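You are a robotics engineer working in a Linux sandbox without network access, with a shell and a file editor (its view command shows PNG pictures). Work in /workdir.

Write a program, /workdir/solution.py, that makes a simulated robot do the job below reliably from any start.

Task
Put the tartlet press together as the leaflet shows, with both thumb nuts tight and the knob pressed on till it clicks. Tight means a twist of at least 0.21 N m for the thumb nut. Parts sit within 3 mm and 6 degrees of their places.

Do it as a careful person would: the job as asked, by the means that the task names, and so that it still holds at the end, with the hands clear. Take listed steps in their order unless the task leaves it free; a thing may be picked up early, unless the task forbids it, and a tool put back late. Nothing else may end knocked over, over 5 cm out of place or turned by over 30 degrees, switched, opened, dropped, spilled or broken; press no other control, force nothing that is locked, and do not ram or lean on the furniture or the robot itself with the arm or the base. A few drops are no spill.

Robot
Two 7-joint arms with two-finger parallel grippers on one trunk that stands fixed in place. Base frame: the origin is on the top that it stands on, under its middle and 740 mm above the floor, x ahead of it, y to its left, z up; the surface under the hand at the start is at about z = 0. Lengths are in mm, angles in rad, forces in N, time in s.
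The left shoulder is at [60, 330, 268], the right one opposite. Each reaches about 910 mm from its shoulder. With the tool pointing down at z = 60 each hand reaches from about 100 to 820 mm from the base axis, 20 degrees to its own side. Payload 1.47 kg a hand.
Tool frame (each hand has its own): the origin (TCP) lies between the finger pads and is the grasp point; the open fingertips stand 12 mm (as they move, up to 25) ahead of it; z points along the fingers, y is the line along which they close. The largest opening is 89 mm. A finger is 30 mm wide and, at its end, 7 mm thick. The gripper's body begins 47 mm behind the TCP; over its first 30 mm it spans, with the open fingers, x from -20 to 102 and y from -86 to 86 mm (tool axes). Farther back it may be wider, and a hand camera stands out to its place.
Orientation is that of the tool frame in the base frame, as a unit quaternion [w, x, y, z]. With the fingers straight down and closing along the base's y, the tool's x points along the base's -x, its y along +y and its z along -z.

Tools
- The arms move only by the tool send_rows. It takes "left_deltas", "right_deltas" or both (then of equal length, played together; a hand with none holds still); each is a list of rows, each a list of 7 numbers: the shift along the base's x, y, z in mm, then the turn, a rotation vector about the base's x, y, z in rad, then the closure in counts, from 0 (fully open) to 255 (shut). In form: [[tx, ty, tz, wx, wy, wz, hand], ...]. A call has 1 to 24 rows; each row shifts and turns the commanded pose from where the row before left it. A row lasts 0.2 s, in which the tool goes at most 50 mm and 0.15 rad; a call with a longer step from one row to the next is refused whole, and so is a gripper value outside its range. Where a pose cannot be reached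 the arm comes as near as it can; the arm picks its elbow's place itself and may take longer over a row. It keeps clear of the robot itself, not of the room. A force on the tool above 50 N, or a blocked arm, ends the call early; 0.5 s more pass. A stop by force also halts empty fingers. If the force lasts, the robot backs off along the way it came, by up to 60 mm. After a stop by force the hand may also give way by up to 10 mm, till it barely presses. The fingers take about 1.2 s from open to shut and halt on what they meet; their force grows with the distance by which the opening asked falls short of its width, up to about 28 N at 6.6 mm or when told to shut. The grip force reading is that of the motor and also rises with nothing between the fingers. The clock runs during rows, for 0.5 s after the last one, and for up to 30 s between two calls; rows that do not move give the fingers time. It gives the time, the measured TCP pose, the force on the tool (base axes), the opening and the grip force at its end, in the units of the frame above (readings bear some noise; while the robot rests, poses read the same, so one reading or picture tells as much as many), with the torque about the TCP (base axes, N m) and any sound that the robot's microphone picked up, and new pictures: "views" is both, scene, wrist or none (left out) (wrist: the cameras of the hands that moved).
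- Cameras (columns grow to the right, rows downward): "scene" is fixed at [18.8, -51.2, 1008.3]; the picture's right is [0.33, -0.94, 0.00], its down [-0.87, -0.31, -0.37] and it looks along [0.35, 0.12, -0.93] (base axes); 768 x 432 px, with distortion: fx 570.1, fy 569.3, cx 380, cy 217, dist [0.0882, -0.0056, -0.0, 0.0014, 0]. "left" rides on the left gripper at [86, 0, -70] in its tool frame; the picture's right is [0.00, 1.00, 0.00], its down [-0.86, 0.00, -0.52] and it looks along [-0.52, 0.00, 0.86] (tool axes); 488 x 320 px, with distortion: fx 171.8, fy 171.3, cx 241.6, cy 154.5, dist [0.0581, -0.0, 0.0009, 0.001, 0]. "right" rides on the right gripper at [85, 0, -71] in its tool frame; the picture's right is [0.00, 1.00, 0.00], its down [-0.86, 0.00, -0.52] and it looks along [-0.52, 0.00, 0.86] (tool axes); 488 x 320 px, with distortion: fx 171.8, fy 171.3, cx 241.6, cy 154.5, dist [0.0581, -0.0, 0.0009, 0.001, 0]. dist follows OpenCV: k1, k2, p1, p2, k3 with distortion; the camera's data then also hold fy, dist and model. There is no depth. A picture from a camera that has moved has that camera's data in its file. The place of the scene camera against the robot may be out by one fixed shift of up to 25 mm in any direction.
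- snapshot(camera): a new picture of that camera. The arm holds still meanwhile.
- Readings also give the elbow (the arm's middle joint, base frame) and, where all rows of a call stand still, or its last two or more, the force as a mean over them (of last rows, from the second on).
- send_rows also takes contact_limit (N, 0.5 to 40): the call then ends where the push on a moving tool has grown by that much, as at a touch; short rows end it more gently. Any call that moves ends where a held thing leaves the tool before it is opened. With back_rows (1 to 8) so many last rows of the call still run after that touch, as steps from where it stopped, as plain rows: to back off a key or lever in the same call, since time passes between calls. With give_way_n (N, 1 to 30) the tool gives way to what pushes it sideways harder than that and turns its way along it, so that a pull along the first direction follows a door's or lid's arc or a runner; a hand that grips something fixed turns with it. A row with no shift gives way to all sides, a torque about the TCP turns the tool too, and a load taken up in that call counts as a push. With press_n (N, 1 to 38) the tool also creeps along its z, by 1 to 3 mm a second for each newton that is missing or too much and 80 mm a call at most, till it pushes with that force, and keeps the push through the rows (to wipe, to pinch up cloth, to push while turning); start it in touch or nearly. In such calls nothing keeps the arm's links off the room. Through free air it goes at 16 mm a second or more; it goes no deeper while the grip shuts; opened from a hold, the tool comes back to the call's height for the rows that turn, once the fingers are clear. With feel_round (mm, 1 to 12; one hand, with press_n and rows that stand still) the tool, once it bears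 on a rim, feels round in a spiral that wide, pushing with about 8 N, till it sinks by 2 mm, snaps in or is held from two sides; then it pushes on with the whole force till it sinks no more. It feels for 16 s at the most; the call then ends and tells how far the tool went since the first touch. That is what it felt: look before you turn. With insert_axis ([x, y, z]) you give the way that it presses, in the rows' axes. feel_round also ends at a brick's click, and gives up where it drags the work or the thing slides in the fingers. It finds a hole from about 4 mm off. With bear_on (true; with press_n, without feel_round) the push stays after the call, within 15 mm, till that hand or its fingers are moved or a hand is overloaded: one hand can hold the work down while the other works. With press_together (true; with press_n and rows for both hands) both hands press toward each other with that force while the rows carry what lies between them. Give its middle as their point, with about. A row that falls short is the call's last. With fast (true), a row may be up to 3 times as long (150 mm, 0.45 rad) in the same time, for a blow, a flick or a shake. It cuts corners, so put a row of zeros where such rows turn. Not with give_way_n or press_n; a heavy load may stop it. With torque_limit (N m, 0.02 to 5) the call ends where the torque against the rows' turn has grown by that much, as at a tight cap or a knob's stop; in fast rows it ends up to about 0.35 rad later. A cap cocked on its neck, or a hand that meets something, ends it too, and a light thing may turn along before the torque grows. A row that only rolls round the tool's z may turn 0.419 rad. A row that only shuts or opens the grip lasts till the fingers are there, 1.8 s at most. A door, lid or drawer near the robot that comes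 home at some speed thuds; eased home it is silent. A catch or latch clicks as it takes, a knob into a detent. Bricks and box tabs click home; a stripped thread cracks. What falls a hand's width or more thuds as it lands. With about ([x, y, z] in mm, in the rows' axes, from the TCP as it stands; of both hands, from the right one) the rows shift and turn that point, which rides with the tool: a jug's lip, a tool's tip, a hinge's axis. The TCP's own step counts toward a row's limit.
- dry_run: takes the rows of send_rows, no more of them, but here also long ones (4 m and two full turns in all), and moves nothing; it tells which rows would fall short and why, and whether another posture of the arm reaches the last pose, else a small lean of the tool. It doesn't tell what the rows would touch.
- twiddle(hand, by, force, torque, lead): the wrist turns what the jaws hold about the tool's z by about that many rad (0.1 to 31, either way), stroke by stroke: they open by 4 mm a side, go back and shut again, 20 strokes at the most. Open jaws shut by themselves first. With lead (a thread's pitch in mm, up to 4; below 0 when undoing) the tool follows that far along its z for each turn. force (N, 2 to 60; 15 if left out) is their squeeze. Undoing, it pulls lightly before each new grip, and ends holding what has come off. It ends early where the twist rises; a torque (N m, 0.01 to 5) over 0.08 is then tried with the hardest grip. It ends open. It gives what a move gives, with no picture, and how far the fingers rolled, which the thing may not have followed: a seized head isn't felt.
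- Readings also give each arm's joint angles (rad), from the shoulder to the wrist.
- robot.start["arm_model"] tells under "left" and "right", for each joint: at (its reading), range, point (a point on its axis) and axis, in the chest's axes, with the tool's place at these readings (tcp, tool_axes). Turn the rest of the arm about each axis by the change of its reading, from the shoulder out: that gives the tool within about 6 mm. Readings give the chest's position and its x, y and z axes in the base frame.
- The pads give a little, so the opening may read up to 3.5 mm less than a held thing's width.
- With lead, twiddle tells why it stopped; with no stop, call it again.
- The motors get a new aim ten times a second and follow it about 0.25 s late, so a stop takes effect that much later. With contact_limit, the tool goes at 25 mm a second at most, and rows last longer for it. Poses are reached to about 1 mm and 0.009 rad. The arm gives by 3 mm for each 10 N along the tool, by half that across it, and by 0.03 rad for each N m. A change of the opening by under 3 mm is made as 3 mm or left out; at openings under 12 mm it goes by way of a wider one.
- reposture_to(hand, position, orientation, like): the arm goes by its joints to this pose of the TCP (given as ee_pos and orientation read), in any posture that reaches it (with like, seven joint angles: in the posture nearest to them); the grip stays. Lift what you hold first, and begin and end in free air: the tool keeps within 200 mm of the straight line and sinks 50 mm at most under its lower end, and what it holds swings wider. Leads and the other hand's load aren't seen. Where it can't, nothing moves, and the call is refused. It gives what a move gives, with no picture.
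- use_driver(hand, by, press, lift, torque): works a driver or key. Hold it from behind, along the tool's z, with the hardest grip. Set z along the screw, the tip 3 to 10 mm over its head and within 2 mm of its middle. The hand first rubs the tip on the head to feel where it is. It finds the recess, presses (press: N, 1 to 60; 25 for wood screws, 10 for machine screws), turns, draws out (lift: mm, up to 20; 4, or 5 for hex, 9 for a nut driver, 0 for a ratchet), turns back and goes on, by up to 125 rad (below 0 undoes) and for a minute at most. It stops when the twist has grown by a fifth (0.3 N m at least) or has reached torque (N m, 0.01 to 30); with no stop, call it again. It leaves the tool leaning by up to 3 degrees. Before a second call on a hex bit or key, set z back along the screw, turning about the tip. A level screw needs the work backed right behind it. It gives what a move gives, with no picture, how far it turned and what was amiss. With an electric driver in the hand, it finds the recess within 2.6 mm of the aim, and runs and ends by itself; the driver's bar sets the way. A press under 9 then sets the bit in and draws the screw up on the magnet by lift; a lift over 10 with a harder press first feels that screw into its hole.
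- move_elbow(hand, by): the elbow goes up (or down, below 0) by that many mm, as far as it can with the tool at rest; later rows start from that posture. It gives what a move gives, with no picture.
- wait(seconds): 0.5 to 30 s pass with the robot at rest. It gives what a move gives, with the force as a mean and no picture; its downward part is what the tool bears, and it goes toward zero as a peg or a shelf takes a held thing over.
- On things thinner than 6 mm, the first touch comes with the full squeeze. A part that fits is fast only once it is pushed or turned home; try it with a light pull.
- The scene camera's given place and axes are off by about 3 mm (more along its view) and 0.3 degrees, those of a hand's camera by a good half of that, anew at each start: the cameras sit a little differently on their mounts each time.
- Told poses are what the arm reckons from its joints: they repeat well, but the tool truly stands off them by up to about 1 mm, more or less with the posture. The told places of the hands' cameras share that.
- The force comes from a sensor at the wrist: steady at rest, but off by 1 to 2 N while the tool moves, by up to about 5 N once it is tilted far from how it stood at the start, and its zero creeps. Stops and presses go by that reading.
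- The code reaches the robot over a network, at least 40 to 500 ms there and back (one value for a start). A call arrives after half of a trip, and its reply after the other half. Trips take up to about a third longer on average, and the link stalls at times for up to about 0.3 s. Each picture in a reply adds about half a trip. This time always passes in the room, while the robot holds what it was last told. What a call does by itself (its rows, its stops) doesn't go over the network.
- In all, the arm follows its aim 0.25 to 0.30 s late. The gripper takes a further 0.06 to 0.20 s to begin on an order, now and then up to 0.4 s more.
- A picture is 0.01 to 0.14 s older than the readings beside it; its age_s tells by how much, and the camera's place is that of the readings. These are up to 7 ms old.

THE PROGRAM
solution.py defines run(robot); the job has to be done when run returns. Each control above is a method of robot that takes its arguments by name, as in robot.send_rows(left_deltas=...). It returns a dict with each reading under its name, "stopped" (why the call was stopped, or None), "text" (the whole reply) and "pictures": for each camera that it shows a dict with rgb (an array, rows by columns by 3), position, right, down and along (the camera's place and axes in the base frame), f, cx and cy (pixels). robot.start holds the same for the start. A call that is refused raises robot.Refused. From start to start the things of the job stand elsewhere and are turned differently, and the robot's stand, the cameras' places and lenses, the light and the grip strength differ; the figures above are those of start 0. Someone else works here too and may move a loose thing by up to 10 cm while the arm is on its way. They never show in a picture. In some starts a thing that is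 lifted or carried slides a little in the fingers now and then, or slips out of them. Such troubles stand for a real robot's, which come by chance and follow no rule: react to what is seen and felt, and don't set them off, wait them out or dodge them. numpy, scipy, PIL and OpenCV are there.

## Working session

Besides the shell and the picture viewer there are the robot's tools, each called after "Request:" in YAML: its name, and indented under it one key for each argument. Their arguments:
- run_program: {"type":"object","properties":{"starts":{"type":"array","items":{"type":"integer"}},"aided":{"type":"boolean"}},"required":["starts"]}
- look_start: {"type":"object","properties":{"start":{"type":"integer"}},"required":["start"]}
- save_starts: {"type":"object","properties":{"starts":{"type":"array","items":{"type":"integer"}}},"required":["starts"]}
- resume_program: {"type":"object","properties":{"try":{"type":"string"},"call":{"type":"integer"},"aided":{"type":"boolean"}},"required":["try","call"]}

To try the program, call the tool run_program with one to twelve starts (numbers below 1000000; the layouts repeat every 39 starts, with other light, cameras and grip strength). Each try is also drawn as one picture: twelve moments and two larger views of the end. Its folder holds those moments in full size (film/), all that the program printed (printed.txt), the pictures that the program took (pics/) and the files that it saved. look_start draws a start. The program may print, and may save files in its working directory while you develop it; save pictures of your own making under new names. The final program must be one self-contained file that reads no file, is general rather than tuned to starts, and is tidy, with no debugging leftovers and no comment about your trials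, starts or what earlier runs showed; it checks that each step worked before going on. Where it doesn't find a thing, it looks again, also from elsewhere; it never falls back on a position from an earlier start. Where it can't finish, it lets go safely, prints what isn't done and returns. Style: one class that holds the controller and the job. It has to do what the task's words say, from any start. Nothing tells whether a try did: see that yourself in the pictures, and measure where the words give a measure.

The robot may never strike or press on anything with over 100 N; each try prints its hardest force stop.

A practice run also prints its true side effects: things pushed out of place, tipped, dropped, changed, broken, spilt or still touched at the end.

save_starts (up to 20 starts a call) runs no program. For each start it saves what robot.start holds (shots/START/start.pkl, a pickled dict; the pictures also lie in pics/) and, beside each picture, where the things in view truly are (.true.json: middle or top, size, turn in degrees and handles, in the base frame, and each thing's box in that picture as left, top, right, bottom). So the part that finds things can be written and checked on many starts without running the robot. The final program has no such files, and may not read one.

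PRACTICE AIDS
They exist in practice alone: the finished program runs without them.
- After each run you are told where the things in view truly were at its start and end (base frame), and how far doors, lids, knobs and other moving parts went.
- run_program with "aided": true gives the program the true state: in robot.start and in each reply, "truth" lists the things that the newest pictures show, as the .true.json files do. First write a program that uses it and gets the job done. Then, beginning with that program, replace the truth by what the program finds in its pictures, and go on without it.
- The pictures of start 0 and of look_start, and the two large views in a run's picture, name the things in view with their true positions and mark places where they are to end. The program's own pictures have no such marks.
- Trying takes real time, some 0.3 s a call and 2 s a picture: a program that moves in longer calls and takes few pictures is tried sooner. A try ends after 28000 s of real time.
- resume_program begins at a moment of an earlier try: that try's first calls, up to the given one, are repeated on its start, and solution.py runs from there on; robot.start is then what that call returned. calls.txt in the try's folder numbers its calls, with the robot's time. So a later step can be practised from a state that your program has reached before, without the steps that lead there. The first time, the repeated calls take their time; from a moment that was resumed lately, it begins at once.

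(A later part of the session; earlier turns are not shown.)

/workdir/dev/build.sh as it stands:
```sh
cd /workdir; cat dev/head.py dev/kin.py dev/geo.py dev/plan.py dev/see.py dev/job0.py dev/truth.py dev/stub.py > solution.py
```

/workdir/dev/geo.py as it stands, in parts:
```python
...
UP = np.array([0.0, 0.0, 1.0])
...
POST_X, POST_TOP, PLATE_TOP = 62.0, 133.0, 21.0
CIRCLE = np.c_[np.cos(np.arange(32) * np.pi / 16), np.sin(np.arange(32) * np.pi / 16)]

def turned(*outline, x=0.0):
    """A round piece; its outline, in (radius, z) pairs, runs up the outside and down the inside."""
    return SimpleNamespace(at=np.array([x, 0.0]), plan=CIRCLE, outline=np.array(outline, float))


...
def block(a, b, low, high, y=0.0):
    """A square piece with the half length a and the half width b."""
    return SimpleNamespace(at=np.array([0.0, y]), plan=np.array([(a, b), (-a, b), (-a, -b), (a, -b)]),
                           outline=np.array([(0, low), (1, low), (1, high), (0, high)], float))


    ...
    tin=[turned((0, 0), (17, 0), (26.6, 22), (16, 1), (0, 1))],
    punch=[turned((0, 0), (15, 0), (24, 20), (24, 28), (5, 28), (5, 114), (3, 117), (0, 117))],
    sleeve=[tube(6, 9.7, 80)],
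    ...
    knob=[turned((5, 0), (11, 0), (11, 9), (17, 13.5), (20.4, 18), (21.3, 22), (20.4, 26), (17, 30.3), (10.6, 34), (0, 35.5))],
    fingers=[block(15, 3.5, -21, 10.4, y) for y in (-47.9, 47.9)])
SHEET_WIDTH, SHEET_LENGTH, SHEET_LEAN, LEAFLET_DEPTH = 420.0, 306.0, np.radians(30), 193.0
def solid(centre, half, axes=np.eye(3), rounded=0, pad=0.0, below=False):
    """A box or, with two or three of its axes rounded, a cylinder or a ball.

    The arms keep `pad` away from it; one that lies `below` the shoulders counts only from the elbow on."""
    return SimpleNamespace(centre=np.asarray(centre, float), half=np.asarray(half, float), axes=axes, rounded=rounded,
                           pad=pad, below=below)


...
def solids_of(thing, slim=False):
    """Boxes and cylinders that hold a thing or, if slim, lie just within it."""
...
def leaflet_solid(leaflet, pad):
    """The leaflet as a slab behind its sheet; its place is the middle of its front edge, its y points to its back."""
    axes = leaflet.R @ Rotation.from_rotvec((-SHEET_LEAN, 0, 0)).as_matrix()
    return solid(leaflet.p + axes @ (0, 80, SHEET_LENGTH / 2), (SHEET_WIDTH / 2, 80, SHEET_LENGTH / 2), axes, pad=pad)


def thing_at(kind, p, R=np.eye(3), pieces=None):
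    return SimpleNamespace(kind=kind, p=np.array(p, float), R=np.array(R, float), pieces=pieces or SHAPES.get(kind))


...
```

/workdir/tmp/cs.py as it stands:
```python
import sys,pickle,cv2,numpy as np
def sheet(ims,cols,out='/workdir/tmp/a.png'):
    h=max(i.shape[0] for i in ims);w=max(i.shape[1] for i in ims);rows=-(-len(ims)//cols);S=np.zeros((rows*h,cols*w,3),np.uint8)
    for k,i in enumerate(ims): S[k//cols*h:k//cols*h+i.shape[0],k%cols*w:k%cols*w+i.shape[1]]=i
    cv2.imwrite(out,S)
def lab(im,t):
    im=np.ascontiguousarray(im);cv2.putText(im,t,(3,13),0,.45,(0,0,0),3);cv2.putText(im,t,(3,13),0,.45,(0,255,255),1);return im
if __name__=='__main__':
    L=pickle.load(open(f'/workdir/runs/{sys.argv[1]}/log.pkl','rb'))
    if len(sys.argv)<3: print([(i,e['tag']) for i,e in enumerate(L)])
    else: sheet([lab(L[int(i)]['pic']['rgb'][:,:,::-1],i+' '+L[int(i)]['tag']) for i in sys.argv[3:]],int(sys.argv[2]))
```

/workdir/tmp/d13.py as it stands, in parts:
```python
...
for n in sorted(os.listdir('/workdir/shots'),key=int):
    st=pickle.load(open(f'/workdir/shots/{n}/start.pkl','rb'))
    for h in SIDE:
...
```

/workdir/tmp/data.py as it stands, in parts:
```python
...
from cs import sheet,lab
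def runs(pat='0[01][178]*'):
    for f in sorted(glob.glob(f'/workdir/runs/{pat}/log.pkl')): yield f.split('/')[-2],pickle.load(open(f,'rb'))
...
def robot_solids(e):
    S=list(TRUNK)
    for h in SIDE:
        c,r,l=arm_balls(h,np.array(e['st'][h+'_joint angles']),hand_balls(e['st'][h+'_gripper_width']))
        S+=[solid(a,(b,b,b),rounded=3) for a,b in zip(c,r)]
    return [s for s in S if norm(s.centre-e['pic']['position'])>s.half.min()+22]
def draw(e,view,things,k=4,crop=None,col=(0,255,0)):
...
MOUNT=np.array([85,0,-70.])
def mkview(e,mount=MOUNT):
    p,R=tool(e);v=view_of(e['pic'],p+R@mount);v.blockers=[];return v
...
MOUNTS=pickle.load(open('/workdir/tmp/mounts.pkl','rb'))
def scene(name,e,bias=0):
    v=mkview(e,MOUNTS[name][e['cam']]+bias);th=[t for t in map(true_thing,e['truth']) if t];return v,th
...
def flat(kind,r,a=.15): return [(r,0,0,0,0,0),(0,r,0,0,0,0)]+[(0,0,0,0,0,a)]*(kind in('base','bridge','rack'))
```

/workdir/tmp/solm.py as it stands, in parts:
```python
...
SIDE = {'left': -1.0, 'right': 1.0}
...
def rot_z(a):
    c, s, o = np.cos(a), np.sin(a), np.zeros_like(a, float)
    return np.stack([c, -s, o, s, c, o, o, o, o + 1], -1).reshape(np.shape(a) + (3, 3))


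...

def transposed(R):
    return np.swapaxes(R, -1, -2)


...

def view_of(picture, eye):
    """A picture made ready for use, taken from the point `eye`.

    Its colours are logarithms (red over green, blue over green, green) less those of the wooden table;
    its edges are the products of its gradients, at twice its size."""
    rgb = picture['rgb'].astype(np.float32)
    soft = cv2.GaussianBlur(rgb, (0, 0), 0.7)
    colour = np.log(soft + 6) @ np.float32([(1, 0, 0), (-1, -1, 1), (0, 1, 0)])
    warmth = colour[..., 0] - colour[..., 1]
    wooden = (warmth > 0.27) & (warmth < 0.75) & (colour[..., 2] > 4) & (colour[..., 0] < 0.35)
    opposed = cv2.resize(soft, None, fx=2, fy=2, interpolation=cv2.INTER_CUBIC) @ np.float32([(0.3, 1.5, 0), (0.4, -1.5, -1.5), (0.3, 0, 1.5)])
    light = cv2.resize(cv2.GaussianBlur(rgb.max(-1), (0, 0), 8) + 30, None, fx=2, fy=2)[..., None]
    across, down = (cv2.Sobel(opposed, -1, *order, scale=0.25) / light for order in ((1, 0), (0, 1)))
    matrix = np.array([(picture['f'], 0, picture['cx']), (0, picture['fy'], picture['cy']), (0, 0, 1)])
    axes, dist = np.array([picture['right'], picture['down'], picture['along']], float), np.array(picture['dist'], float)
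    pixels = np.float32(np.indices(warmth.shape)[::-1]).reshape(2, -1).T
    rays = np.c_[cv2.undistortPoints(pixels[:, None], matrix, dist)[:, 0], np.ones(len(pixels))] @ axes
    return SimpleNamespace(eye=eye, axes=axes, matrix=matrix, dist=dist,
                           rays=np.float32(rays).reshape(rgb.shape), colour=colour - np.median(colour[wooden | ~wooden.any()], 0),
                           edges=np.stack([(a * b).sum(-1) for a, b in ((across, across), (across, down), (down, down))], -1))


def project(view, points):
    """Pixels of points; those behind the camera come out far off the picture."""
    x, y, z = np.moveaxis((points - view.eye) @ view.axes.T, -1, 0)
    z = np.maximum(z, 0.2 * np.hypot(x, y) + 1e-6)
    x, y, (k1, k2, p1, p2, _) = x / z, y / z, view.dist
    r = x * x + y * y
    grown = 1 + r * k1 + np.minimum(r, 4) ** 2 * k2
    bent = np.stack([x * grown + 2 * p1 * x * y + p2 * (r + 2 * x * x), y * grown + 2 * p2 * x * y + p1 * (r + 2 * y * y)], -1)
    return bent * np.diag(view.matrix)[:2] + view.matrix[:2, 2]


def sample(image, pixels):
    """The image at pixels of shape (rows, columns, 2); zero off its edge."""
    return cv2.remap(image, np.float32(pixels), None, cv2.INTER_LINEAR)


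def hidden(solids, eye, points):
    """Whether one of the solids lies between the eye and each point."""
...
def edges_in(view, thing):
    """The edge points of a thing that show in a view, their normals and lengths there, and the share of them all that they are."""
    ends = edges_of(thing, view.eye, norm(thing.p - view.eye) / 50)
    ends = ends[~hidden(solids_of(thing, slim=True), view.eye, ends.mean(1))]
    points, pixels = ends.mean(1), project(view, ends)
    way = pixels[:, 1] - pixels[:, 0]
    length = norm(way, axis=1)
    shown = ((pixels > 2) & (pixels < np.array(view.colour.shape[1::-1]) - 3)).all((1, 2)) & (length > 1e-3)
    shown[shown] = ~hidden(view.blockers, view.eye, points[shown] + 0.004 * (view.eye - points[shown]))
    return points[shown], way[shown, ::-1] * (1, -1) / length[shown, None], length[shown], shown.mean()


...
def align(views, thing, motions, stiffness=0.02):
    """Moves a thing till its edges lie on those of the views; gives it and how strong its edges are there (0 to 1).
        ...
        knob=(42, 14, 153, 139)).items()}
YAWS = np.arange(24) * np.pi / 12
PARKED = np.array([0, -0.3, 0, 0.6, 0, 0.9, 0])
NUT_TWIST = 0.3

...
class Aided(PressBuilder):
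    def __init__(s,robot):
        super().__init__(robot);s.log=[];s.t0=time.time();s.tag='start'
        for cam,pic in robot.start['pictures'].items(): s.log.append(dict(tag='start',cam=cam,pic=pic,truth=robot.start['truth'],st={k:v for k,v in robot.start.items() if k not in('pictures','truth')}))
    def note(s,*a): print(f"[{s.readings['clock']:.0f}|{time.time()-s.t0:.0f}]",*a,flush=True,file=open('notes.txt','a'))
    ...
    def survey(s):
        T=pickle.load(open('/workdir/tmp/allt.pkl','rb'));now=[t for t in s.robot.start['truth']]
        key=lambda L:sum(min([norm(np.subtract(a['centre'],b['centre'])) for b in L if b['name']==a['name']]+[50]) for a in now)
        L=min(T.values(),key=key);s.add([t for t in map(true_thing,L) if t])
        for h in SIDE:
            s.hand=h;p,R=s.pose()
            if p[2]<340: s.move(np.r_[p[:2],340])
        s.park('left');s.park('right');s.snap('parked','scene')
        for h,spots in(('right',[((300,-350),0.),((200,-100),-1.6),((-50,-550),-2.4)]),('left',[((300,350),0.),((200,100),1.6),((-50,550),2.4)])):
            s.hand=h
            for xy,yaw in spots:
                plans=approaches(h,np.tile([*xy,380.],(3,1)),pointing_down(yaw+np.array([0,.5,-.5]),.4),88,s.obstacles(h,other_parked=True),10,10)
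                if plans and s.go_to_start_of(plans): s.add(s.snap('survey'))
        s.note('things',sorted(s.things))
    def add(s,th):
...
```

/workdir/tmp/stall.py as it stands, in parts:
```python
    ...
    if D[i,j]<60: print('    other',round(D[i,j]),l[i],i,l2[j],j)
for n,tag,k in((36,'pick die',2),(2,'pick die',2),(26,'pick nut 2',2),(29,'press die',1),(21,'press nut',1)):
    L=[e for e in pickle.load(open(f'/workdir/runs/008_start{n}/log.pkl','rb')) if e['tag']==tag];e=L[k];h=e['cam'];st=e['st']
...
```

```bash
cd /workdir; export OMP_NUM_THREADS=1 OPENBLAS_NUM_THREADS=1; python - <<'E'
s=open('dev/see.py').read()
a=s.index('def view_of');b=s.index('def project')
s=s[:a]+'''HUES = dict(  # logarithms of red over green and of blue over green, less those of the table
    wood=(0, 0), grey=(-0.165, 0.27), red=(0.6, 0.23), pink=(0.27, 0.48), yellow=(0.07, -0.55), blue=(-0.48, 0.68), green=(-0.62, -0.07))
PAINTS = dict(base='red', die='blue', ring='pink', nut='yellow', bush='green')  # all else is grey
LIGHTNESS = dict(knob=(-9, -0.45), tin=(-1, 0.4), punch=(-0.3, 9), bridge=(-0.8, 9))  # as a logarithm, against the table
WOOD = np.array([0.19, -0.32, -0.43])  # the table against the hand's white shell
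SHELL_ROW = 276  # from here down a hand's camera shows that shell


def view_of(picture, eye):
    """A hand camera's picture made ready for use; its edges are the products of its gradients, at twice its size."""
    rgb = picture['rgb'].astype(np.float32)
    soft = cv2.GaussianBlur(rgb, (0, 0), 0.7)
    colour = np.log(soft + 6) @ np.float32([(1, 0, 0), (-1, -1, 1), (0, 1, 0)])
    wood = np.median(colour[-20:, 200:290], (0, 1)) + WOOD
    rgb, soft, colour = rgb[:SHELL_ROW], soft[:SHELL_ROW], colour[:SHELL_ROW]
    colour -= np.median(np.vstack([colour[norm(colour[..., :2] - wood[:2], axis=-1) < 0.14], np.tile(wood, (1500, 1))]), 0)
    nearest = norm(colour[..., None, :2] - np.float32(list(HUES.values())), axis=-1).argmin(-1)
    opposed = cv2.resize(soft, None, fx=2, fy=2, interpolation=cv2.INTER_CUBIC) @ np.float32([(0.3, 1.5, 0), (0.4, -1.5, -1.5), (0.3, 0, 1.5)])
    light = cv2.resize(cv2.GaussianBlur(rgb.max(-1), (0, 0), 8) + 30, None, fx=2, fy=2)[..., None]
    across, down = (cv2.Sobel(opposed, -1, *order, scale=0.25) / light for order in ((1, 0), (0, 1)))
    matrix = np.array([(picture['f'], 0, picture['cx']), (0, picture['fy'], picture['cy']), (0, 0, 1)])
    axes, dist = np.array([picture['right'], picture['down'], picture['along']], float), np.array(picture['dist'], float)
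    pixels = np.float32(np.indices(nearest.shape)[::-1]).reshape(2, -1).T
    rays = np.c_[cv2.undistortPoints(pixels[:, None], matrix, dist)[:, 0], np.ones(len(pixels))] @ axes
    return SimpleNamespace(eye=eye, axes=axes, matrix=matrix, dist=dist, rays=np.float32(rays / norm(rays, axis=1)[:, None]).reshape(rgb.shape),
                           hues={name: nearest == k for k, name in enumerate(HUES)}, light=colour[..., 2], blockers=[],
                           edges=np.stack([(a * b).sum(-1) for a, b in ((across, across), (across, down), (down, down))], -1))


'''+s[b:]
s=s.replace("view.colour.shape[1::-1]","view.light.shape[::-1]")
open('dev/see.py','w').write(s)
open('dev/find.py','w').write('''

# Finding things

RESTS = dict(die=(0, 180, 90), tin=(0, 180), punch=(0, 92, 102), sleeve=(0, 90), nut=(0, 90), bush=(0, 180, 63, 90),
             ring=(0, 90), knob=(0, 180, 62), bridge=(0,), base=(0,))  # the tilts in degrees at which a thing can lie
CELL = 12.0
TABLE = np.stack(np.meshgrid(np.arange(-700, 1100, CELL), np.arange(-1100, 1100, CELL), 0.0, indexing='ij'), -1)[:, :, 0]


def paint_of(view, kind):
    return view.hues[PAINTS.get(kind, 'grey')] | (view.hues['pink'] & (kind == 'base'))


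def covered(view, solids):
    """The pixels that show one of the solids, or nearly."""
    coarse = hidden(solids, view.eye, view.eye + 2000 * view.rays[::2, ::2])
    return ndimage.binary_dilation(coarse).repeat(2, 0).repeat(2, 1)


def silhouette(view, thing):
    """A box of the picture round a thing, and the pixels in it that show the thing and that show its paint."""
    solids = solids_of(thing, slim=True)
    pixels = project(view, np.concatenate([s.centre + (CORNERS * s.half) @ s.axes.T for s in solids]))[:, ::-1]
    low, high = np.clip([pixels.min(0) - 8, pixels.max(0) + 9], 0, view.light.shape).astype(int)
    box = np.s_[low[0]:high[0], low[1]:high[1]]
    points = view.eye + 2000 * view.rays[box]
    whole = hidden(solids, view.eye, points)
    if thing.kind == 'sleeve' and is_upright(thing):  # its sides mirror the table
        return box, whole, hidden([solid(thing.p + 80 * thing.R[:, 2], (9.3, 9.3, 0.2), thing.R, 2)], view.eye, points)
    return box, whole, whole


def likeness(view, thing):
    """The share of a thing that shows its paint, less the share of its surroundings that does."""
    box, whole, painted = silhouette(view, thing)
    if painted.sum() < 6:
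        return 0.0
    rim = ndimage.binary_dilation(whole, iterations=5) & ~ndimage.binary_dilation(whole, iterations=2)
    rays, paint = view.rays[box], paint_of(view, thing.kind)[box]
    painted[painted] = ~hidden(view.blockers, view.eye, view.eye + rays[painted] * (norm(middle_of(thing) - view.eye) - 10))
    rim[rim] = ~hidden(view.blockers, view.eye, view.eye + rays[rim] * 2000)
    low, high = LIGHTNESS.get(thing.kind, (-9, 9))
    if painted.sum() < 6 or not low < np.median(view.light[box][painted]) < high:
        return 0.0
    return paint[painted].mean() - paint[rim].sum() / (rim.sum() + 5)


def placed(view, thing, reach):
    """A thing shifted on its floor by up to `reach` to where the view shows it, with how sure that is (0 to 1)."""
    turn = UP * min(reach / 50, 0.25)
    motions = [(reach, 0, 0, 0, 0, 0), (0, reach, 0, 0, 0, 0), (*np.cross(turn, thing.p - middle_of(thing)), *turn)]
    thing, strength = align([view], thing, motions[:2] if is_spun(thing) else motions)
    thing.sureness, thing.shown = strength * likeness(view, thing), edges_in(view, thing)[3]
    thing.distance = norm(thing.p - view.eye)
    thing.dbg = strength
    return thing


def guesses(view, kind, rests, masked):
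    """For each patch of a kind's paint, the poses at rest (floor, tilt) whose silhouettes are most like the patch."""
    count, patches, sizes, centres = cv2.connectedComponentsWithStats(np.uint8(paint_of(view, kind) & ~masked), connectivity=4)
    for k in 1 + np.flatnonzero(sizes[1:, 4] >= 10):
        ray, area, best = view.rays[round(centres[k, 1]), round(centres[k, 0])], sizes[k, 4], []
        spot = view.eye - ray * view.eye[2] / ray[2]
        if ray[2] > -0.35 or norm(spot - view.eye) > 800:
            continue
        for floor, tilt in rests:
            trials = []
            for yaw in YAWS[:12 if tilt == 0 else 24]:
                thing = resting(thing_at(kind, spot, rot_z(yaw) @ rot_x(np.radians(tilt))), floor)
                centre = thing.p + 80 * UP if (kind, tilt) == ('sleeve', 0) else middle_of(thing)
                thing.p += view.eye + ray * (centre[2] - view.eye[2]) / ray[2] - centre
                box, _, painted = silhouette(view, thing)
                painted &= ~masked[box]
                if not 0.3 < area / (painted.sum() + 1) < 2.8 or not painted.any():
                    break
                way = view.rays[box][painted].mean(0)
                thing.p += (ray / ray[2] - way / way[2]) * (centre[2] - view.eye[2])
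                box, _, painted = silhouette(view, thing)
                common = (patches[box][painted] == k).sum()
                trials.append((common / (area + (painted & ~masked[box]).sum() - common), thing))
                if is_spun(thing):
                    break
            best += sorted(trials, key=lambda trial: -trial[0])[:2 if tilt % 180 else 1]
        yield from (thing for share, thing in sorted(best, key=lambda trial: -trial[0])[:5] if share > 0.35)
''')
s=open('dev/geo.py').read()
s+='''

def middle_of(thing):
    """The middle of a thing's first piece."""
    heights = thing.pieces[0].outline[:, 1]
    return thing.p + thing.R[:, 2] * min(heights.mean(), heights.max() / 2)


def is_upright(thing):
    return thing.R[2, 2] > 0.97


def is_spun(thing):
    """Whether a thing looks the same however it is turned about the vertical."""
    return thing.pieces[0].plan is CIRCLE and abs(thing.R[2, 2]) > 0.97


def floor_of(thing):
    """The height of the lowest point of a round or level thing."""
    return thing.p[2] + (thing.pieces[0].outline @ (-norm(thing.R[2, :2]), thing.R[2, 2])).min()


def resting(thing, floor):
    return thing_at(thing.kind, thing.p + UP * (floor - floor_of(thing)), thing.R)
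'''
s=s.replace("CIRCLE = ","YAWS = np.arange(24) * np.pi / 12\nCORNERS = np.indices((2, 2, 2)).reshape(3, -1).T * 2 - 1\nCIRCLE = ",1)
s=s.replace("Rotation.from_rotvec((-SHEET_LEAN, 0, 0)).as_matrix()","rot_x(-SHEET_LEAN)")
open('dev/geo.py','w').write(s)
s=open('dev/kin.py').read()
s=s.replace("def transposed(R):","def rot_x(a):\n    return Rotation.from_rotvec((a, 0, 0)).as_matrix()\n\n\ndef transposed(R):")
open('dev/kin.py','w').write(s)
s=open('dev/job0.py').read()
s=s.replace("YAWS = np.arange(24) * np.pi / 12\n","")
open('dev/job0.py','w').write(s)
E
sed -i 's#dev/see.py#dev/see.py dev/find.py#' dev/build.sh; sh dev/build.sh; cp solution.py tmp/solm.py; cd tmp; cat > d14.py <<'E'
from data import *
import time
out=[];bias=np.array([.4,0,0])
for name,L in runs(sys.argv[1]):
    for i,e in enumerate(L):
        if e['tag'] not in('survey','start') or e['cam']=='scene': continue
        t0=time.time();v,th=scene(name,e,bias);lf=[t for t in th if t.kind=='leaflet']
        S=robot_solids(e)+[leaflet_solid(t,0) for t in lf];v.blockers=S;masked=covered(v,S)
        base=[t for t in th if t.kind=='base'];m2=masked|covered(v,[s for t in base for s in solids_of(t)])
        for kind in RESTS:
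            T=[t for t in th if t.kind==kind];got=set()
            v.blockers=S if kind=='base' else S+[s for t in base for s in solids_of(t)]
            for g in guesses(v,kind,[(12*(kind=='sleeve'),0)],masked if kind=='base' else m2):
                f=placed(v,g,12);d=[norm((f.p-t.p)[:2]) for t in T]+[99];ok=min(d)<15
                if ok: got.add(int(np.argmin(d)))
                near=min(th,key=lambda t:norm((f.p-t.p)[:2]))
                out.append((name,i,kind,'true' if ok else 'false',f.sureness,f.dbg,f.shown,f.distance,min(d),near.kind if norm((f.p-near.p)[:2])<60 else '-',f.p))
            for j,t in enumerate(T):
                if j not in got: out.append((name,i,kind,'miss',0,0,edges_in(v,t)[3],norm(t.p-v.eye),0,'',t.p))
    print(name,round(time.time()-t0,1),flush=True)
pickle.dump(out,open(sys.argv[2],'wb'))
E
(timeout 560 python d14.py '011*' o1.pkl > m1.txt 2>&1 & timeout 560 python d14.py '00[78]*' o2.pkl > m2.txt 2>&1; wait); tail -n3 m1.txt m2.txt
cat > d15.py <<'E'
import pickle,numpy as np
O=sum((pickle.load(open(f,'rb')) for f in('o1.pkl','o2.pkl')),[])
for k in dict.fromkeys(o[2] for o in O):
    A=[o for o in O if o[2]==k and o[6]>.8 and o[7]<750];T=np.array([o[4:9] for o in A if o[3]=='true']);F=sorted([o for o in A if o[3]=='false'],key=lambda o:-o[4])
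    print(k,len(T),'miss',sum(o[3]=='miss' for o in A),'sure',np.percentile(T[:,0],[2,10,50]).round(2),'edge',np.percentile(T[:,1],[2,50]).round(2),'err',np.percentile(T[:,4],[50,95,100]).round(1),'| false',len(F),[(round(float(o[4]),2),round(float(o[5]),2),o[9]) for o in F[:5]])
E
python d15.py
```

```text
==> m1.txt <==
011_start30 1.3
011_start36 0.4
011_start8 0.8

==> m2.txt <==
008_start36 0.4
008_start7 0.6
008_start9 0.8
die 80 miss 0 sure [0.52 0.55 0.61] edge [0.69 0.74] err [2.  5.  6.5] | false 0 []
tin 74 miss 0 sure [0.4  0.47 0.55] edge [0.52 0.59] err [1.7 5.2 7.6] | false 213 [(0.73, 0.73, 'punch'), (0.72, 0.73, 'punch'), (0.7, 0.7, 'punch'), (0.7, 0.7, 'punch'), (0.69, 0.69, 'punch')]
punch 73 miss 2 sure [0.36 0.42 0.61] edge [0.53 0.65] err [1.5 3.7 6.7] | false 144 [(0.48, 0.56, 'tin'), (0.45, 0.51, 'tin'), (0.45, 0.52, 'tin'), (0.43, 0.52, 'tin'), (0.4, 0.49, 'tin')]
sleeve 91 miss 20 sure [0.44 0.49 0.58] edge [0.53 0.6 ] err [1.8 4.  7.2] | false 40 [(0.46, 0.53, 'punch'), (0.45, 0.54, 'punch'), (0.41, 0.46, '-'), (0.4, 0.41, '-'), (0.37, 0.53, 'knob')]
nut 191 miss 0 sure [0.45 0.53 0.63] edge [0.57 0.66] err [1.9 4.2 5.5] | false 40 [(0.29, 0.54, '-'), (0.28, 0.53, '-'), (0.27, 0.49, '-'), (0.26, 0.53, '-'), (0.26, 0.54, '-')]
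bush 97 miss 0 sure [0.54 0.59 0.7 ] edge [0.69 0.75] err [1.9 4.6 7. ] | false 29 [(0.37, 0.64, '-'), (0.36, 0.64, '-'), (0.35, 0.63, '-'), (0.35, 0.62, '-'), (0.33, 0.62, '-')]
ring 89 miss 0 sure [0.63 0.67 0.71] edge [0.69 0.74] err [1.7 3.6 4.3] | false 130 [(0.5, 0.66, '-'), (0.38, 0.62, '-'), (0.37, 0.63, '-'), (0.36, 0.62, '-'), (0.35, 0.62, '-')]
knob 93 miss 0 sure [0.46 0.48 0.58] edge [0.66 0.73] err [1.8 3.7 4.7] | false 245 [(0.47, 0.57, 'tin'), (0.4, 0.52, 'tin'), (0.4, 0.51, 'tin'), (0.39, 0.52, 'tin'), (0.32, 0.54, 'tin')]
bridge 93 miss 0 sure [0.51 0.59 0.69] edge [0.62 0.71] err [1.8 3.6 5.8] | false 18 [(0.28, 0.54, '-'), (0.2, 0.53, '-'), (0.17, 0.55, '-'), (0.14, 0.36, 'punch'), (0.13, 0.33, 'punch')]
base 68 miss 0 sure [0.48 0.49 0.53] edge [0.57 0.63] err [1.8 3.9 4.5] | false 0 []
```

```bash
cd /workdir/tmp; export OMP_NUM_THREADS=1 OPENBLAS_NUM_THREADS=1; cat > d16.py <<'E'
from data import *
import collections
D=collections.defaultdict(list);bias=np.array([.4,0,0])
for name,L in runs('0[01][178]*'):
    for i,e in enumerate(L):
        if e['cam']=='scene' or not(e['tag'] in('survey','start') or e['tag'] in('pick tin','pick punch','pick knob','pick bridge')): continue
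        v,th=scene(name,e,bias);S=robot_solids(e)
        for t in th:
            if t.kind not in LIGHTNESS or t.p[2]>3 or t.tilt>3 or norm(t.p-v.eye)>750: continue
            v.blockers=S
            if edges_in(v,t)[3]<.8: continue
            box,whole,pa=silhouette(v,t)
            rim=ndimage.binary_dilation(whole,iterations=5)&~ndimage.binary_dilation(whole,iterations=2)&v.hues['wood'][box]
            if rim.sum()<10 or pa.sum()<10: continue
            l=v.light[box];D[t.kind,norm(t.p-v.eye)<200].append([*np.percentile(l[pa],[50,75]),*(np.percentile(l[pa],[50,75])-np.median(l[rim]))])
for k in sorted(D): print(k,len(D[k]),*[np.percentile(np.array(D[k])[:,j],[0,3,50,97,100]).round(2) for j in range(4)])
E
python d16.py
```

```text
('bridge', np.False_) 129 [-0.15  0.05  0.15  0.33  0.63] [0.02 0.08 0.18 0.46 0.66] [0.08 0.2  0.39 0.58 0.63] [0.17 0.24 0.42 0.73 0.82]
('bridge', np.True_) 41 [-0.03 -0.01  0.12  0.28  0.28] [0.08 0.11 0.23 0.53 0.54] [0.28 0.33 0.44 0.58 0.72] [0.39 0.4  0.57 0.86 1.08]
('knob', np.False_) 141 [-1.31 -1.11 -0.96 -0.71 -0.56] [-1.06 -0.92 -0.73 -0.37 -0.26] [-1.26 -0.98 -0.79 -0.56 -0.11] [-0.86 -0.71 -0.56 -0.3   0.6 ]
('knob', np.True_) 30 [-1.38 -1.28 -1.12 -0.95 -0.92] [-1.2  -1.14 -0.88 -0.69 -0.63] [-1.1  -1.1  -0.82 -0.61 -0.53] [-0.88 -0.86 -0.59 -0.42 -0.29]
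('punch', np.False_) 125 [-0.16 -0.03  0.21  0.39  0.54] [0.06 0.09 0.3  0.45 0.66] [-0.18  0.06  0.36  0.49  0.56] [0.13 0.23 0.44 0.59 0.62]
('punch', np.True_) 22 [-0.13 -0.09  0.1   0.32  0.36] [0.03 0.13 0.35 0.56 0.56] [-0.19 -0.1   0.09  0.35  0.37] [0.15 0.17 0.32 0.56 0.6 ]
('tin', np.False_) 96 [-0.58 -0.51 -0.35 -0.11  0.05] [-0.47 -0.41 -0.23  0.26  0.43] [-0.31 -0.29 -0.11  0.14  0.38] [-0.23 -0.19  0.03  0.45  0.71]
('tin', np.True_) 46 [-0.58 -0.57 -0.2   0.07  0.29] [-0.34 -0.33 -0.06  0.46  0.58] [-0.31 -0.25  0.07  0.59  0.64] [-0.21 -0.1   0.27  0.78  1.23]
```

```bash
cd /workdir/tmp; export OMP_NUM_THREADS=1 OPENBLAS_NUM_THREADS=1; cat > d17.py <<'E'
from data import *
import collections
D=collections.defaultdict(list);bias=np.array([.4,0,0]);ims=[]
for name,L in runs('0[01][178]*'):
    for i,e in enumerate(L):
        if e['cam']=='scene' or not(e['tag'] in('survey','start') or e['tag'] in('pick tin','pick punch','pick die')): continue
        v,th=scene(name,e,bias);S=robot_solids(e)
        for t in th:
            if t.kind not in('tin','punch') or t.p[2]>3 or t.tilt>3 or norm(t.p-v.eye)>750: continue
            v.blockers=S
            if edges_in(v,t)[3]<.8: continue
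            f=align([v],thing_at('punch',t.p),flat('punch',8))[0]
            rod=thing_at('punch',f.p,pieces=[turned((5,30),(5,114),(3,117),(0,117))]);r,q=align([v],rod,flat('punch',1.5))
            box,whole,pa=silhouette(v,thing_at('punch',f.p,pieces=[turned((0,26),(19,26),(19,28),(0,28))]));pa&=~ndimage.binary_dilation(hidden(solids_of(rod),v.eye,v.eye+2000*v.rays[box]))
            if pa.sum()<5: continue
            l=v.light[box][pa];D[t.kind,norm(t.p-v.eye)<200].append([q,np.subtract(*np.percentile(l,[80,20])),np.median(l),np.percentile(l,20)])
            if np.random.rand()<.13 and len(ims)<40: ims.append(lab(draw(e,v,[t],8,90,col=(0,0,0)),f'{q:.2f} {np.median(l):.2f}'))
for k in sorted(D): print(k,len(D[k]),*[np.percentile(np.array(D[k])[:,j],[0,3,50,97,100]).round(2) for j in range(4)])
sheet(ims,8)
E
python d17.py
```

```text
('punch', np.False_) 143 [0.4  0.46 0.57 0.69 0.73] [0.04 0.06 0.11 0.19 0.43] [0.02 0.08 0.3  0.43 0.64] [-0.05 -0.    0.22  0.38  0.57]
('punch', np.True_) 22 [0.48 0.51 0.61 0.67 0.68] [0.1  0.1  0.16 0.29 0.35] [-0.    0.11  0.34  0.56  0.56] [-0.06  0.05  0.21  0.48  0.48]
('tin', np.False_) 114 [0.   0.06 0.25 0.46 0.61] [0.12 0.14 0.29 0.68 0.83] [-0.69 -0.56 -0.34  0.14  0.35] [-0.76 -0.67 -0.49 -0.24 -0.02]
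('tin', np.True_) 46 [0.13 0.14 0.22 0.4  0.72] [0.2  0.23 0.42 1.07 1.22] [-0.63 -0.61 -0.2   0.28  0.63] [-0.88 -0.77 -0.47  0.09  0.27]
```

View /workdir/tmp/a.png

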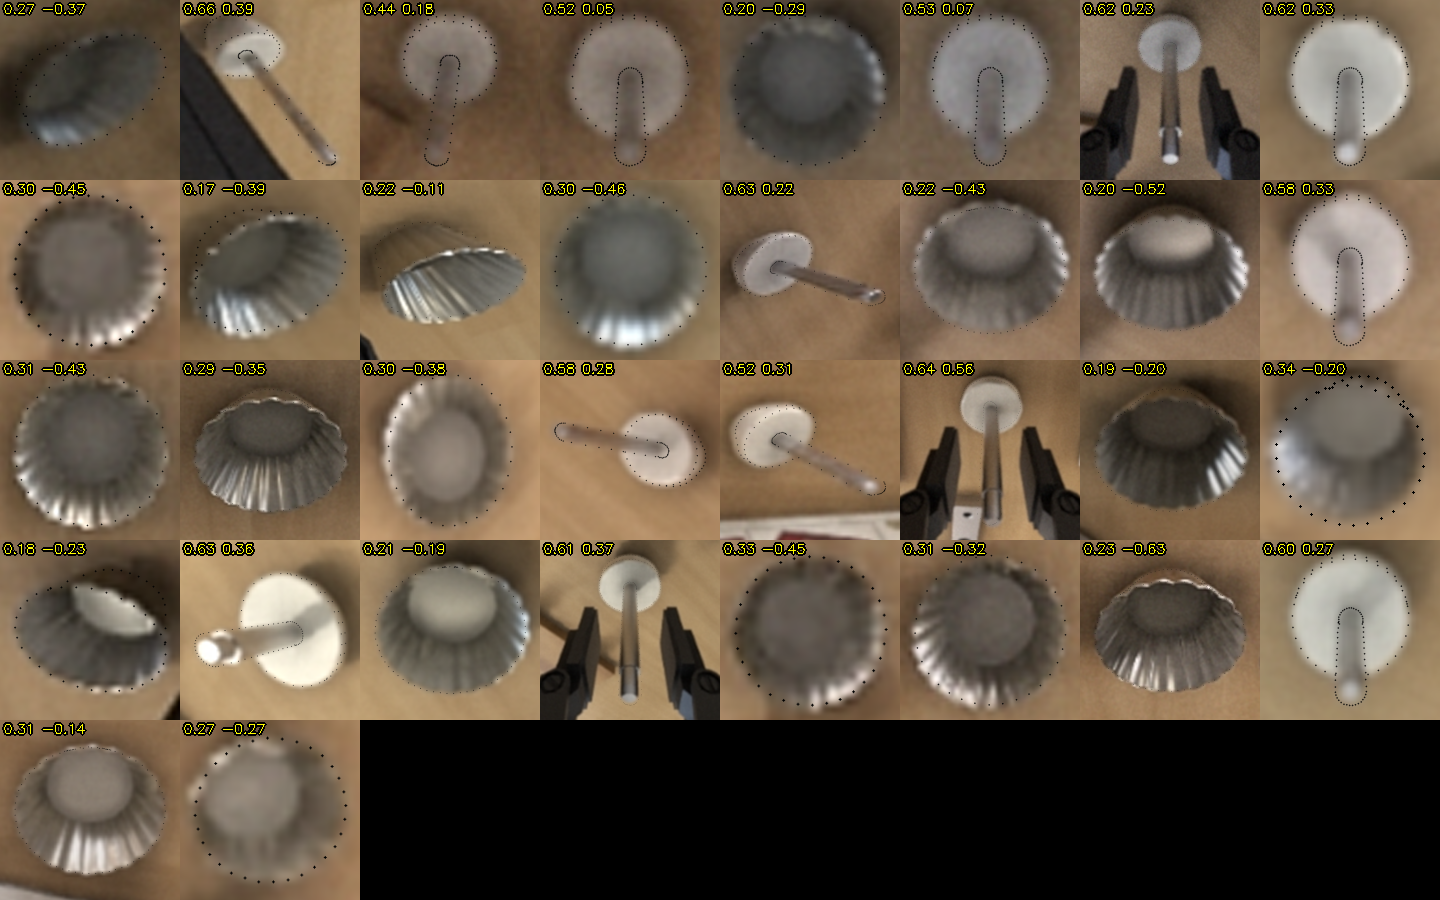

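```bash
cd /workdir; export OMP_NUM_THREADS=1 OPENBLAS_NUM_THREADS=1; python - <<'E'
s=open('dev/geo.py').read()
s=s.replace("punch=[turned((0, 0), (15, 0), (24, 20), (24, 28), (5, 28), (5, 114), (3, 117), (0, 117))],","punch=[turned((0, 0), (15, 0), (24, 19), (24, 28), (0, 28)), turned((5, 28), (5, 104), (4, 105), (4, 115), (3, 116.5), (0, 116.5))],")
s=s.replace("    fingers=[","    sheet=[block(210, 0.5, 0, 306)],\n    fingers=[")
s=s.replace('''    """The middle of a thing's first piece."""
    heights = thing.pieces[0].outline[:, 1]
    return thing.p + thing.R[:, 2] * min(heights.mean(), heights.max() / 2)''','''    """The middle of a thing's first piece."""
    return thing.p + thing.R[:, 2] * thing.pieces[0].outline[:, 1].max() / 2''')
s=s.replace("return thing.p[2] + (thing.pieces[0].outline @ (-norm(thing.R[2, :2]), thing.R[2, 2])).min()","return thing.p[2] + min((piece.outline @ (-norm(thing.R[2, :2]), thing.R[2, 2])).min() for piece in thing.pieces)")
open('dev/geo.py','w').write(s)
s=open('dev/see.py').read()
s=s.replace("LIGHTNESS = dict(knob=(-9, -0.45), tin=(-1, 0.4), punch=(-0.3, 9), bridge=(-0.8, 9))  # as a logarithm, against the table","LIGHTNESS = dict(knob=(-9, -0.68), tin=(-0.85, -0.18), punch=(-0.15, 9))  # of their darker parts, in the same way")
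open('dev/see.py','w').write(s)
s=open('dev/find.py').read()
a=s.index("    whole = hidden(solids, view.eye, points)");b=s.index("def guesses")
s=s[:a]+'''    if thing.kind == 'sleeve' and is_upright(thing):  # upright steel mirrors the table
        face = [solid(thing.p + 80 * thing.R[:, 2], (9.3, 9.3, 0.2), thing.R, 2)]
    else:
        face = solids_of(thing_at(thing.kind, thing.p, thing.R, thing.pieces[:1]), slim=True)
    return box, hidden(solids, view.eye, points), hidden(face, view.eye, points)


def placed(view, thing, reach):
    """A thing shifted on its floor by up to `reach` to where the view shows it, and judged there."""
    turn = UP * min(reach / 50, 0.25)
    motions = [(reach, 0, 0, 0, 0, 0), (0, reach, 0, 0, 0, 0), (*np.cross(turn, thing.p - middle_of(thing)), *turn)]
    return judged(view, *align([view], thing, motions[:2] if is_spun(thing) else motions))


def judged(view, thing, strength):
    """Notes on a thing how sure it is (0 to 1): by the strength of its edges, by its paint and by the wood round it."""
    box, whole, painted = silhouette(view, thing)
    thing.distance, thing.shown, thing.sureness, thing.light = norm(middle_of(thing) - view.eye), edges_in(view, thing)[3], 0.0, 0.0
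    rays = view.rays[box]
    painted[painted] = ~hidden(view.blockers, view.eye, view.eye + rays[painted] * (thing.distance - 10))
    if painted.sum() > 5:
        rim = ndimage.binary_dilation(whole, iterations=5) & ~ndimage.binary_dilation(whole, iterations=2)
        rim[rim] = ~hidden(view.blockers, view.eye, view.eye + rays[rim] * 2000)
        thing.light = np.percentile(view.light[box][painted], 25)
        thing.sureness = strength * (paint_of(view, thing.kind)[box][painted].mean() - (rim & ~view.hues['wood'][box]).sum() / (rim.sum() + 5))
    thing.dbg = strength
    return thing


'''+s[b:]
s+='''

def ground_in(view, image, height=0.0):
    """An image of the view laid out over the table, at a height; zero where the view is too slant."""
    points = TABLE + height * UP
    steep = view.eye[2] - height > 0.33 * norm(points - view.eye, axis=-1)
    return sample(np.float32(image), project(view, points)) * steep


def wood_in(view):
    """The cells of the table that the view shows bare."""
    return ndimage.binary_opening(ground_in(view, view.hues['wood']) > 0.9, np.ones((4, 4)))


def find_leaflet(views):
    """The leaflet, as a printed sheet that leans back from the wood in front of it; None if the views don't show one."""
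    heights, evidence, counts = np.array([0, 15, 60, 110, 160]), 0, 1e-6
    for view in views:
        ink = (view.hues['red'] | view.hues['pink']) & (cv2.blur(np.float32(view.hues['grey']), (25, 25)) > 0.4)
        paper = 0.25 + np.minimum(cv2.GaussianBlur(np.float32(ink), (0, 0), 14) * 25, 0.75)
        seen = ~view.robot
        printed = np.where(cv2.medianBlur(np.uint8(view.hues['wood']), 9), -1, paper) * seen
        evidence = evidence + np.array([ground_in(view, printed, z) for z in heights])
        counts = counts + np.array([ground_in(view, seen, z) for z in heights])
    layers = np.pad(evidence / np.maximum(counts, 1), ((0, 0), (25, 25), (25, 25)))
    marks = [(0, x, -22, -1 / 25) for x in np.linspace(-195, 195, 9)]
    for layer, y in enumerate(heights[1:] * np.tan(SHEET_LEAN), 1):
        marks += [(layer, x, y, 1 / 75) for x in np.linspace(-195, 195, 9)] + [(layer, x, y, -1 / 50) for x in (-228, 228)]
    marks, (rows, columns), best = np.array(marks), TABLE.shape[:2], (0, None)
    for yaw in np.arange(0, 2 * np.pi, 0.05):
        offsets = 25 + np.round(marks[:, 1:3] @ rot_z(yaw)[:2, :2].T / CELL).astype(int)
        score = sum(weight * layers[int(layer), i:i + rows, j:j + columns] for (layer, _, _, weight), (i, j) in zip(marks, offsets))
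        if score.max() > best[0]:
            best = score.max(), thing_at('sheet', TABLE.reshape(-1, 3)[score.argmax()], rot_z(yaw) @ rot_x(-SHEET_LEAN))
    return best


def sheet_aligned(views, sheet, reach):
    return align(views, sheet, [(reach, 0, 0, 0, 0, 0), (0, reach, 0, 0, 0, 0), (0, 0, 0, 0, 0, reach / 250)])
'''
open('dev/find.py','w').write(s)
s=open('tmp/d14.py').read()
s=s.replace("f=placed(v,g,12);","f=placed(v,g,12);lo,hi=LIGHTNESS.get(kind,(-9,9));f.sureness*=lo<f.light<hi;")
open('tmp/d14.py','w').write(s)
E
sh dev/build.sh; cp solution.py tmp/solm.py; cd tmp; (timeout 560 python d14.py '011*' o1.pkl > m1.txt 2>&1 & timeout 560 python d14.py '00[78]*' o2.pkl > m2.txt 2>&1; wait); tail -qn1 m1.txt m2.txt; python d15.py
cat > d18.py <<'E'
from data import *
import os,time
T=pickle.load(open('allt.pkl','rb'));bias=np.array([.4,0,0])
def rep(V,n):
    lf=[t for t in map(true_thing,T[n]) if t and t.kind=='leaflet'][0];q,s=find_leaflet(V);a,k=sheet_aligned(V,s,20)
    f=lambda s:np.r_[(lf.R.T@(s.p-lf.p))[:2],np.degrees(np.arctan2(*(lf.R.T@s.R[:,0])[[1,0]]))].round().astype(int).tolist()
    return f'{q:.2f} {f(s)} {k:.2f} {f(a)}'
def mk(e,m):
    v=mkview(e,m);v.blockers=robot_solids(e);v.robot=covered(v,v.blockers);return v
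if sys.argv[1]=='shots':
    for n in range(39):
        st=pickle.load(open(f'/workdir/shots/{n}/start.pkl','rb'));print(n,rep([mk(dict(st=st,cam=h,pic=st['pictures'][h]),MOUNT) for h in SIDE],n))
else:
    for name,L in runs('0[01][178]*'):
        t0=time.time();V=[mk(e,MOUNTS[name][e['cam']]+bias) for e in L if e['tag'] in('start','survey') and e['cam']!='scene'];print(name,len(V),rep(V,int(name.split('start')[1])),round(time.time()-t0,1))
E
python d18.py shots > m1.txt 2>&1 & python d18.py runs > m2.txt 2>&1; wait; paste m1.txt m2.txt | expand -t 50
```

```text
011_start8 0.9
008_start9 1.1
die 80 miss 0 sure [0.51 0.54 0.6 ] edge [0.69 0.74] err [2.  5.  6.5] | false 0 []
tin 74 miss 0 sure [0.41 0.47 0.55] edge [0.51 0.59] err [1.8 5.2 7.3] | false 215 [(0.22, 0.49, '-'), (0.21, 0.46, 'bridge'), (0.19, 0.48, '-'), (0.18, 0.41, 'bridge'), (0.18, 0.41, 'bridge')]
punch 70 miss 0 sure [0.52 0.55 0.64] edge [0.57 0.65] err [1.4 3.1 4. ] | false 168 [(0.24, 0.51, 'bridge'), (0.24, 0.34, 'bridge'), (0.16, 0.31, 'bridge'), (0.16, 0.35, 'bridge'), (0.16, 0.31, 'bridge')]
sleeve 91 miss 20 sure [0.44 0.49 0.58] edge [0.53 0.6 ] err [1.8 4.  7.2] | false 40 [(0.46, 0.53, 'punch'), (0.45, 0.54, 'punch'), (0.41, 0.46, '-'), (0.4, 0.41, '-'), (0.37, 0.53, 'knob')]
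nut 191 miss 0 sure [0.46 0.52 0.63] edge [0.57 0.66] err [1.8 4.1 5.4] | false 41 [(0.01, 0.54, '-'), (0.0, 0.47, '-'), (-0.0, 0.53, '-'), (-0.02, 0.47, '-'), (-0.02, 0.49, '-')]
bush 97 miss 0 sure [0.54 0.59 0.69] edge [0.69 0.75] err [1.9 4.5 7. ] | false 29 [(-0.24, 0.47, '-'), (-0.26, 0.64, '-'), (-0.26, 0.64, '-'), (-0.26, 0.62, '-'), (-0.27, 0.63, '-')]
ring 90 miss 0 sure [0.63 0.66 0.71] edge [0.69 0.74] err [1.8 3.8 4.2] | false 135 [(-0.06, 0.45, '-'), (-0.11, 0.51, '-'), (-0.11, 0.44, '-'), (-0.11, 0.51, '-'), (-0.12, 0.47, '-')]
knob 94 miss 0 sure [0.46 0.48 0.58] edge [0.66 0.73] err [1.8 3.8 4.7] | false 245 [(0.47, 0.57, 'tin'), (0.4, 0.52, 'tin'), (0.16, 0.49, 'rack'), (0.08, 0.49, 'sleeve'), (0.02, 0.54, '-')]
bridge 93 miss 0 sure [0.51 0.59 0.69] edge [0.62 0.71] err [1.8 3.6 5.8] | false 18 [(0.28, 0.54, '-'), (0.2, 0.53, '-'), (0.17, 0.55, '-'), (0.14, 0.36, 'punch'), (0.13, 0.33, 'punch')]
base 68 miss 0 sure [0.49 0.51 0.55] edge [0.57 0.63] err [1.7 3.9 4.5] | false 0 []
0 0.87 [2, 0, 0] 0.65 [1, 0, -1]                  007_start0 8 0.86 [2, 0, 0] 0.66 [0, 1, 0] 2.4
1 0.91 [-1, -1, -2] 0.69 [1, 0, 0]                007_start22 8 0.85 [9, -2, 2] 0.66 [0, 0, 1] 1.6
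2 0.87 [9, 6, 2] 0.57 [0, -1, 0]                  007_start4 8 0.84 [-2, 2, -1] 0.67 [1, 2, 0] 1.7
3 0.89 [6, -1, 2] 0.71 [2, 0, 0]                  008_start12 8 0.87 [0, 4, 2] 0.69 [-1, 1, 0] 1.7
4 0.84 [-2, 2, 2] 0.66 [1, -1, 0]                 008_start14 8 0.88 [7, 6, 1] 0.69 [-2, 3, 0] 1.6
5 0.88 [-2, 6, -5] 0.74 [-1, -1, -1]              008_start18 8 0.86 [6, 5, 0] 0.72 [0, 1, 0] 1.7
6 0.83 [3, -4, -3] 0.69 [2, 1, -1]                008_start2 8 0.89 [-3, 5, -1] 0.66 [0, 1, 0] 2.0
7 0.80 [8, -1, 1] 0.65 [0, 0, 0]                  008_start21 8 0.89 [-3, -3, -1] 0.71 [-1, 2, 0] 1.6
8 0.77 [-14, 10, -2] 0.75 [2, 0, 0]               008_start26 8 0.78 [16, 7, 4] 0.69 [0, 2, 0] 1.7
9 0.84 [5, 5, 2] 0.63 [0, -1, -1]                 008_start27 8 0.79 [3, 13, 2] 0.70 [2, -1, 0] 1.6
10 0.88 [3, -1, 1] 0.66 [6, 2, 0]                 008_start29 8 0.85 [12, -4, 0] 0.72 [0, 3, 0] 1.6
11 0.83 [-4, 5, 0] 0.61 [1, 0, 0]                 008_start31 8 0.78 [-11, -3, -1] 0.68 [-1, 1, 0] 1.5
12 0.87 [2, -8, 2] 0.70 [-2, 0, 0]                008_start36 7 0.82 [4, -3, 1] 0.73 [-1, 0, 0] 1.4
13 0.84 [10, -4, 0] 0.62 [-1, 1, 0]               008_start7 8 0.81 [-4, 0, -5] 0.70 [2, 0, 0] 1.6
14 0.88 [18, -7, 4] 0.63 [-2, 1, 0]               008_start9 7 0.82 [-5, 0, 2] 0.69 [-1, 1, 0] 1.5
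15 0.86 [-7, 6, 1] 0.73 [2, 1, 0]                 011_start13 8 0.88 [10, -4, 3] 0.66 [-1, 1, 0] 1.9
16 0.82 [18, -10, 4] 0.67 [3, 1, 1]               011_start17 8 0.88 [6, -4, 0] 0.69 [1, 1, 0] 1.5
17 0.85 [4, 7, 2] 0.65 [3, 2, 0]                  011_start18 8 0.87 [6, 5, 0] 0.72 [0, 1, 0] 1.5
18 0.86 [7, -7, 3] 0.70 [0, 1, 0]                 011_start2 8 0.89 [-3, 5, -1] 0.65 [0, 1, 0] 1.7
19 0.88 [8, 3, 4] 0.74 [2, 2, 0]                  011_start21 8 0.89 [-3, -3, -1] 0.71 [-1, 2, 0] 1.7
20 0.88 [2, 4, -2] 0.65 [0, -3, 0]                011_start26 8 0.78 [16, 7, 4] 0.68 [0, 2, 0] 1.6
21 0.88 [-15, 9, -4] 0.68 [-1, 1, 1]              011_start29 8 0.85 [12, -4, 0] 0.72 [0, 3, 0] 2.0
22 0.86 [9, -2, 2] 0.63 [0, 0, 1]                 Traceback (most recent call last):
23 0.85 [-4, 6, -3] 0.65 [3, 2, 0]                  File "/workdir/tmp/d18.py", line 15, in <module>
24 0.83 [-4, 1, 0] 0.69 [2, 2, -1]                    t0=time.time();V=[mk(e,MOUNTS[name][e['cam']]+bias) for e in L if e['tag'] in('start','survey') and e['cam']!='scene'];print(name,len(V),rep(V,int(name.split('start')[1])),round(time.time()-t0,1))
25 0.84 [10, 0, 0] 0.63 [4, 0, 0]                                                                                                                                                              ~~~^^^^^^^^^^^^^^^^^^^^^^^^^^^^^^^
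26 0.79 [24, -2, 4] 0.67 [2, 1, 0]                  File "/workdir/tmp/d18.py", line 5, in rep
27 0.83 [-4, 3, -7] 0.60 [1, 0, -1]                   lf=[t for t in map(true_thing,T[n]) if t and t.kind=='leaflet'][0];q,s=find_leaflet(V);a,k=sheet_aligned(V,s,20)
28 0.86 [13, 7, -1] 0.80 [3, -1, 0]                      ~~~~~~~~~~~~~~~~~~~~~~~~~~~~~~~~~~~~~~~~~~~~~~~~~~~~~~~~~~~~^^^
29 0.88 [0, -4, 0] 0.73 [1, 4, 0]                 IndexError: list index out of range
Traceback (most recent call last):                
  File "/workdir/tmp/d18.py", line 12, in <module>                                                  
    st=pickle.load(open(f'/workdir/shots/{n}/start.pkl','rb'));print(n,rep([mk(dict(st=st,cam=h,pic=st['pictures'][h]),MOUNT) for h in SIDE],n))      
                                                                       ~~~^^^^^^^^^^^^^^^^^^^^^^^^^^^^^^^^^^^^^^^^^^^^^^^^^^^^^^^^^^^^^^^^^^^^^       
  File "/workdir/tmp/d18.py", line 5, in rep      
    lf=[t for t in map(true_thing,T[n]) if t and t.kind=='leaflet'][0];q,s=find_leaflet(V);a,k=sheet_aligned(V,s,20)                                  
       ~~~~~~~~~~~~~~~~~~~~~~~~~~~~~~~~~~~~~~~~~~~~~~~~~~~~~~~~~~~~^^^                              
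IndexError: list index out of range               
```

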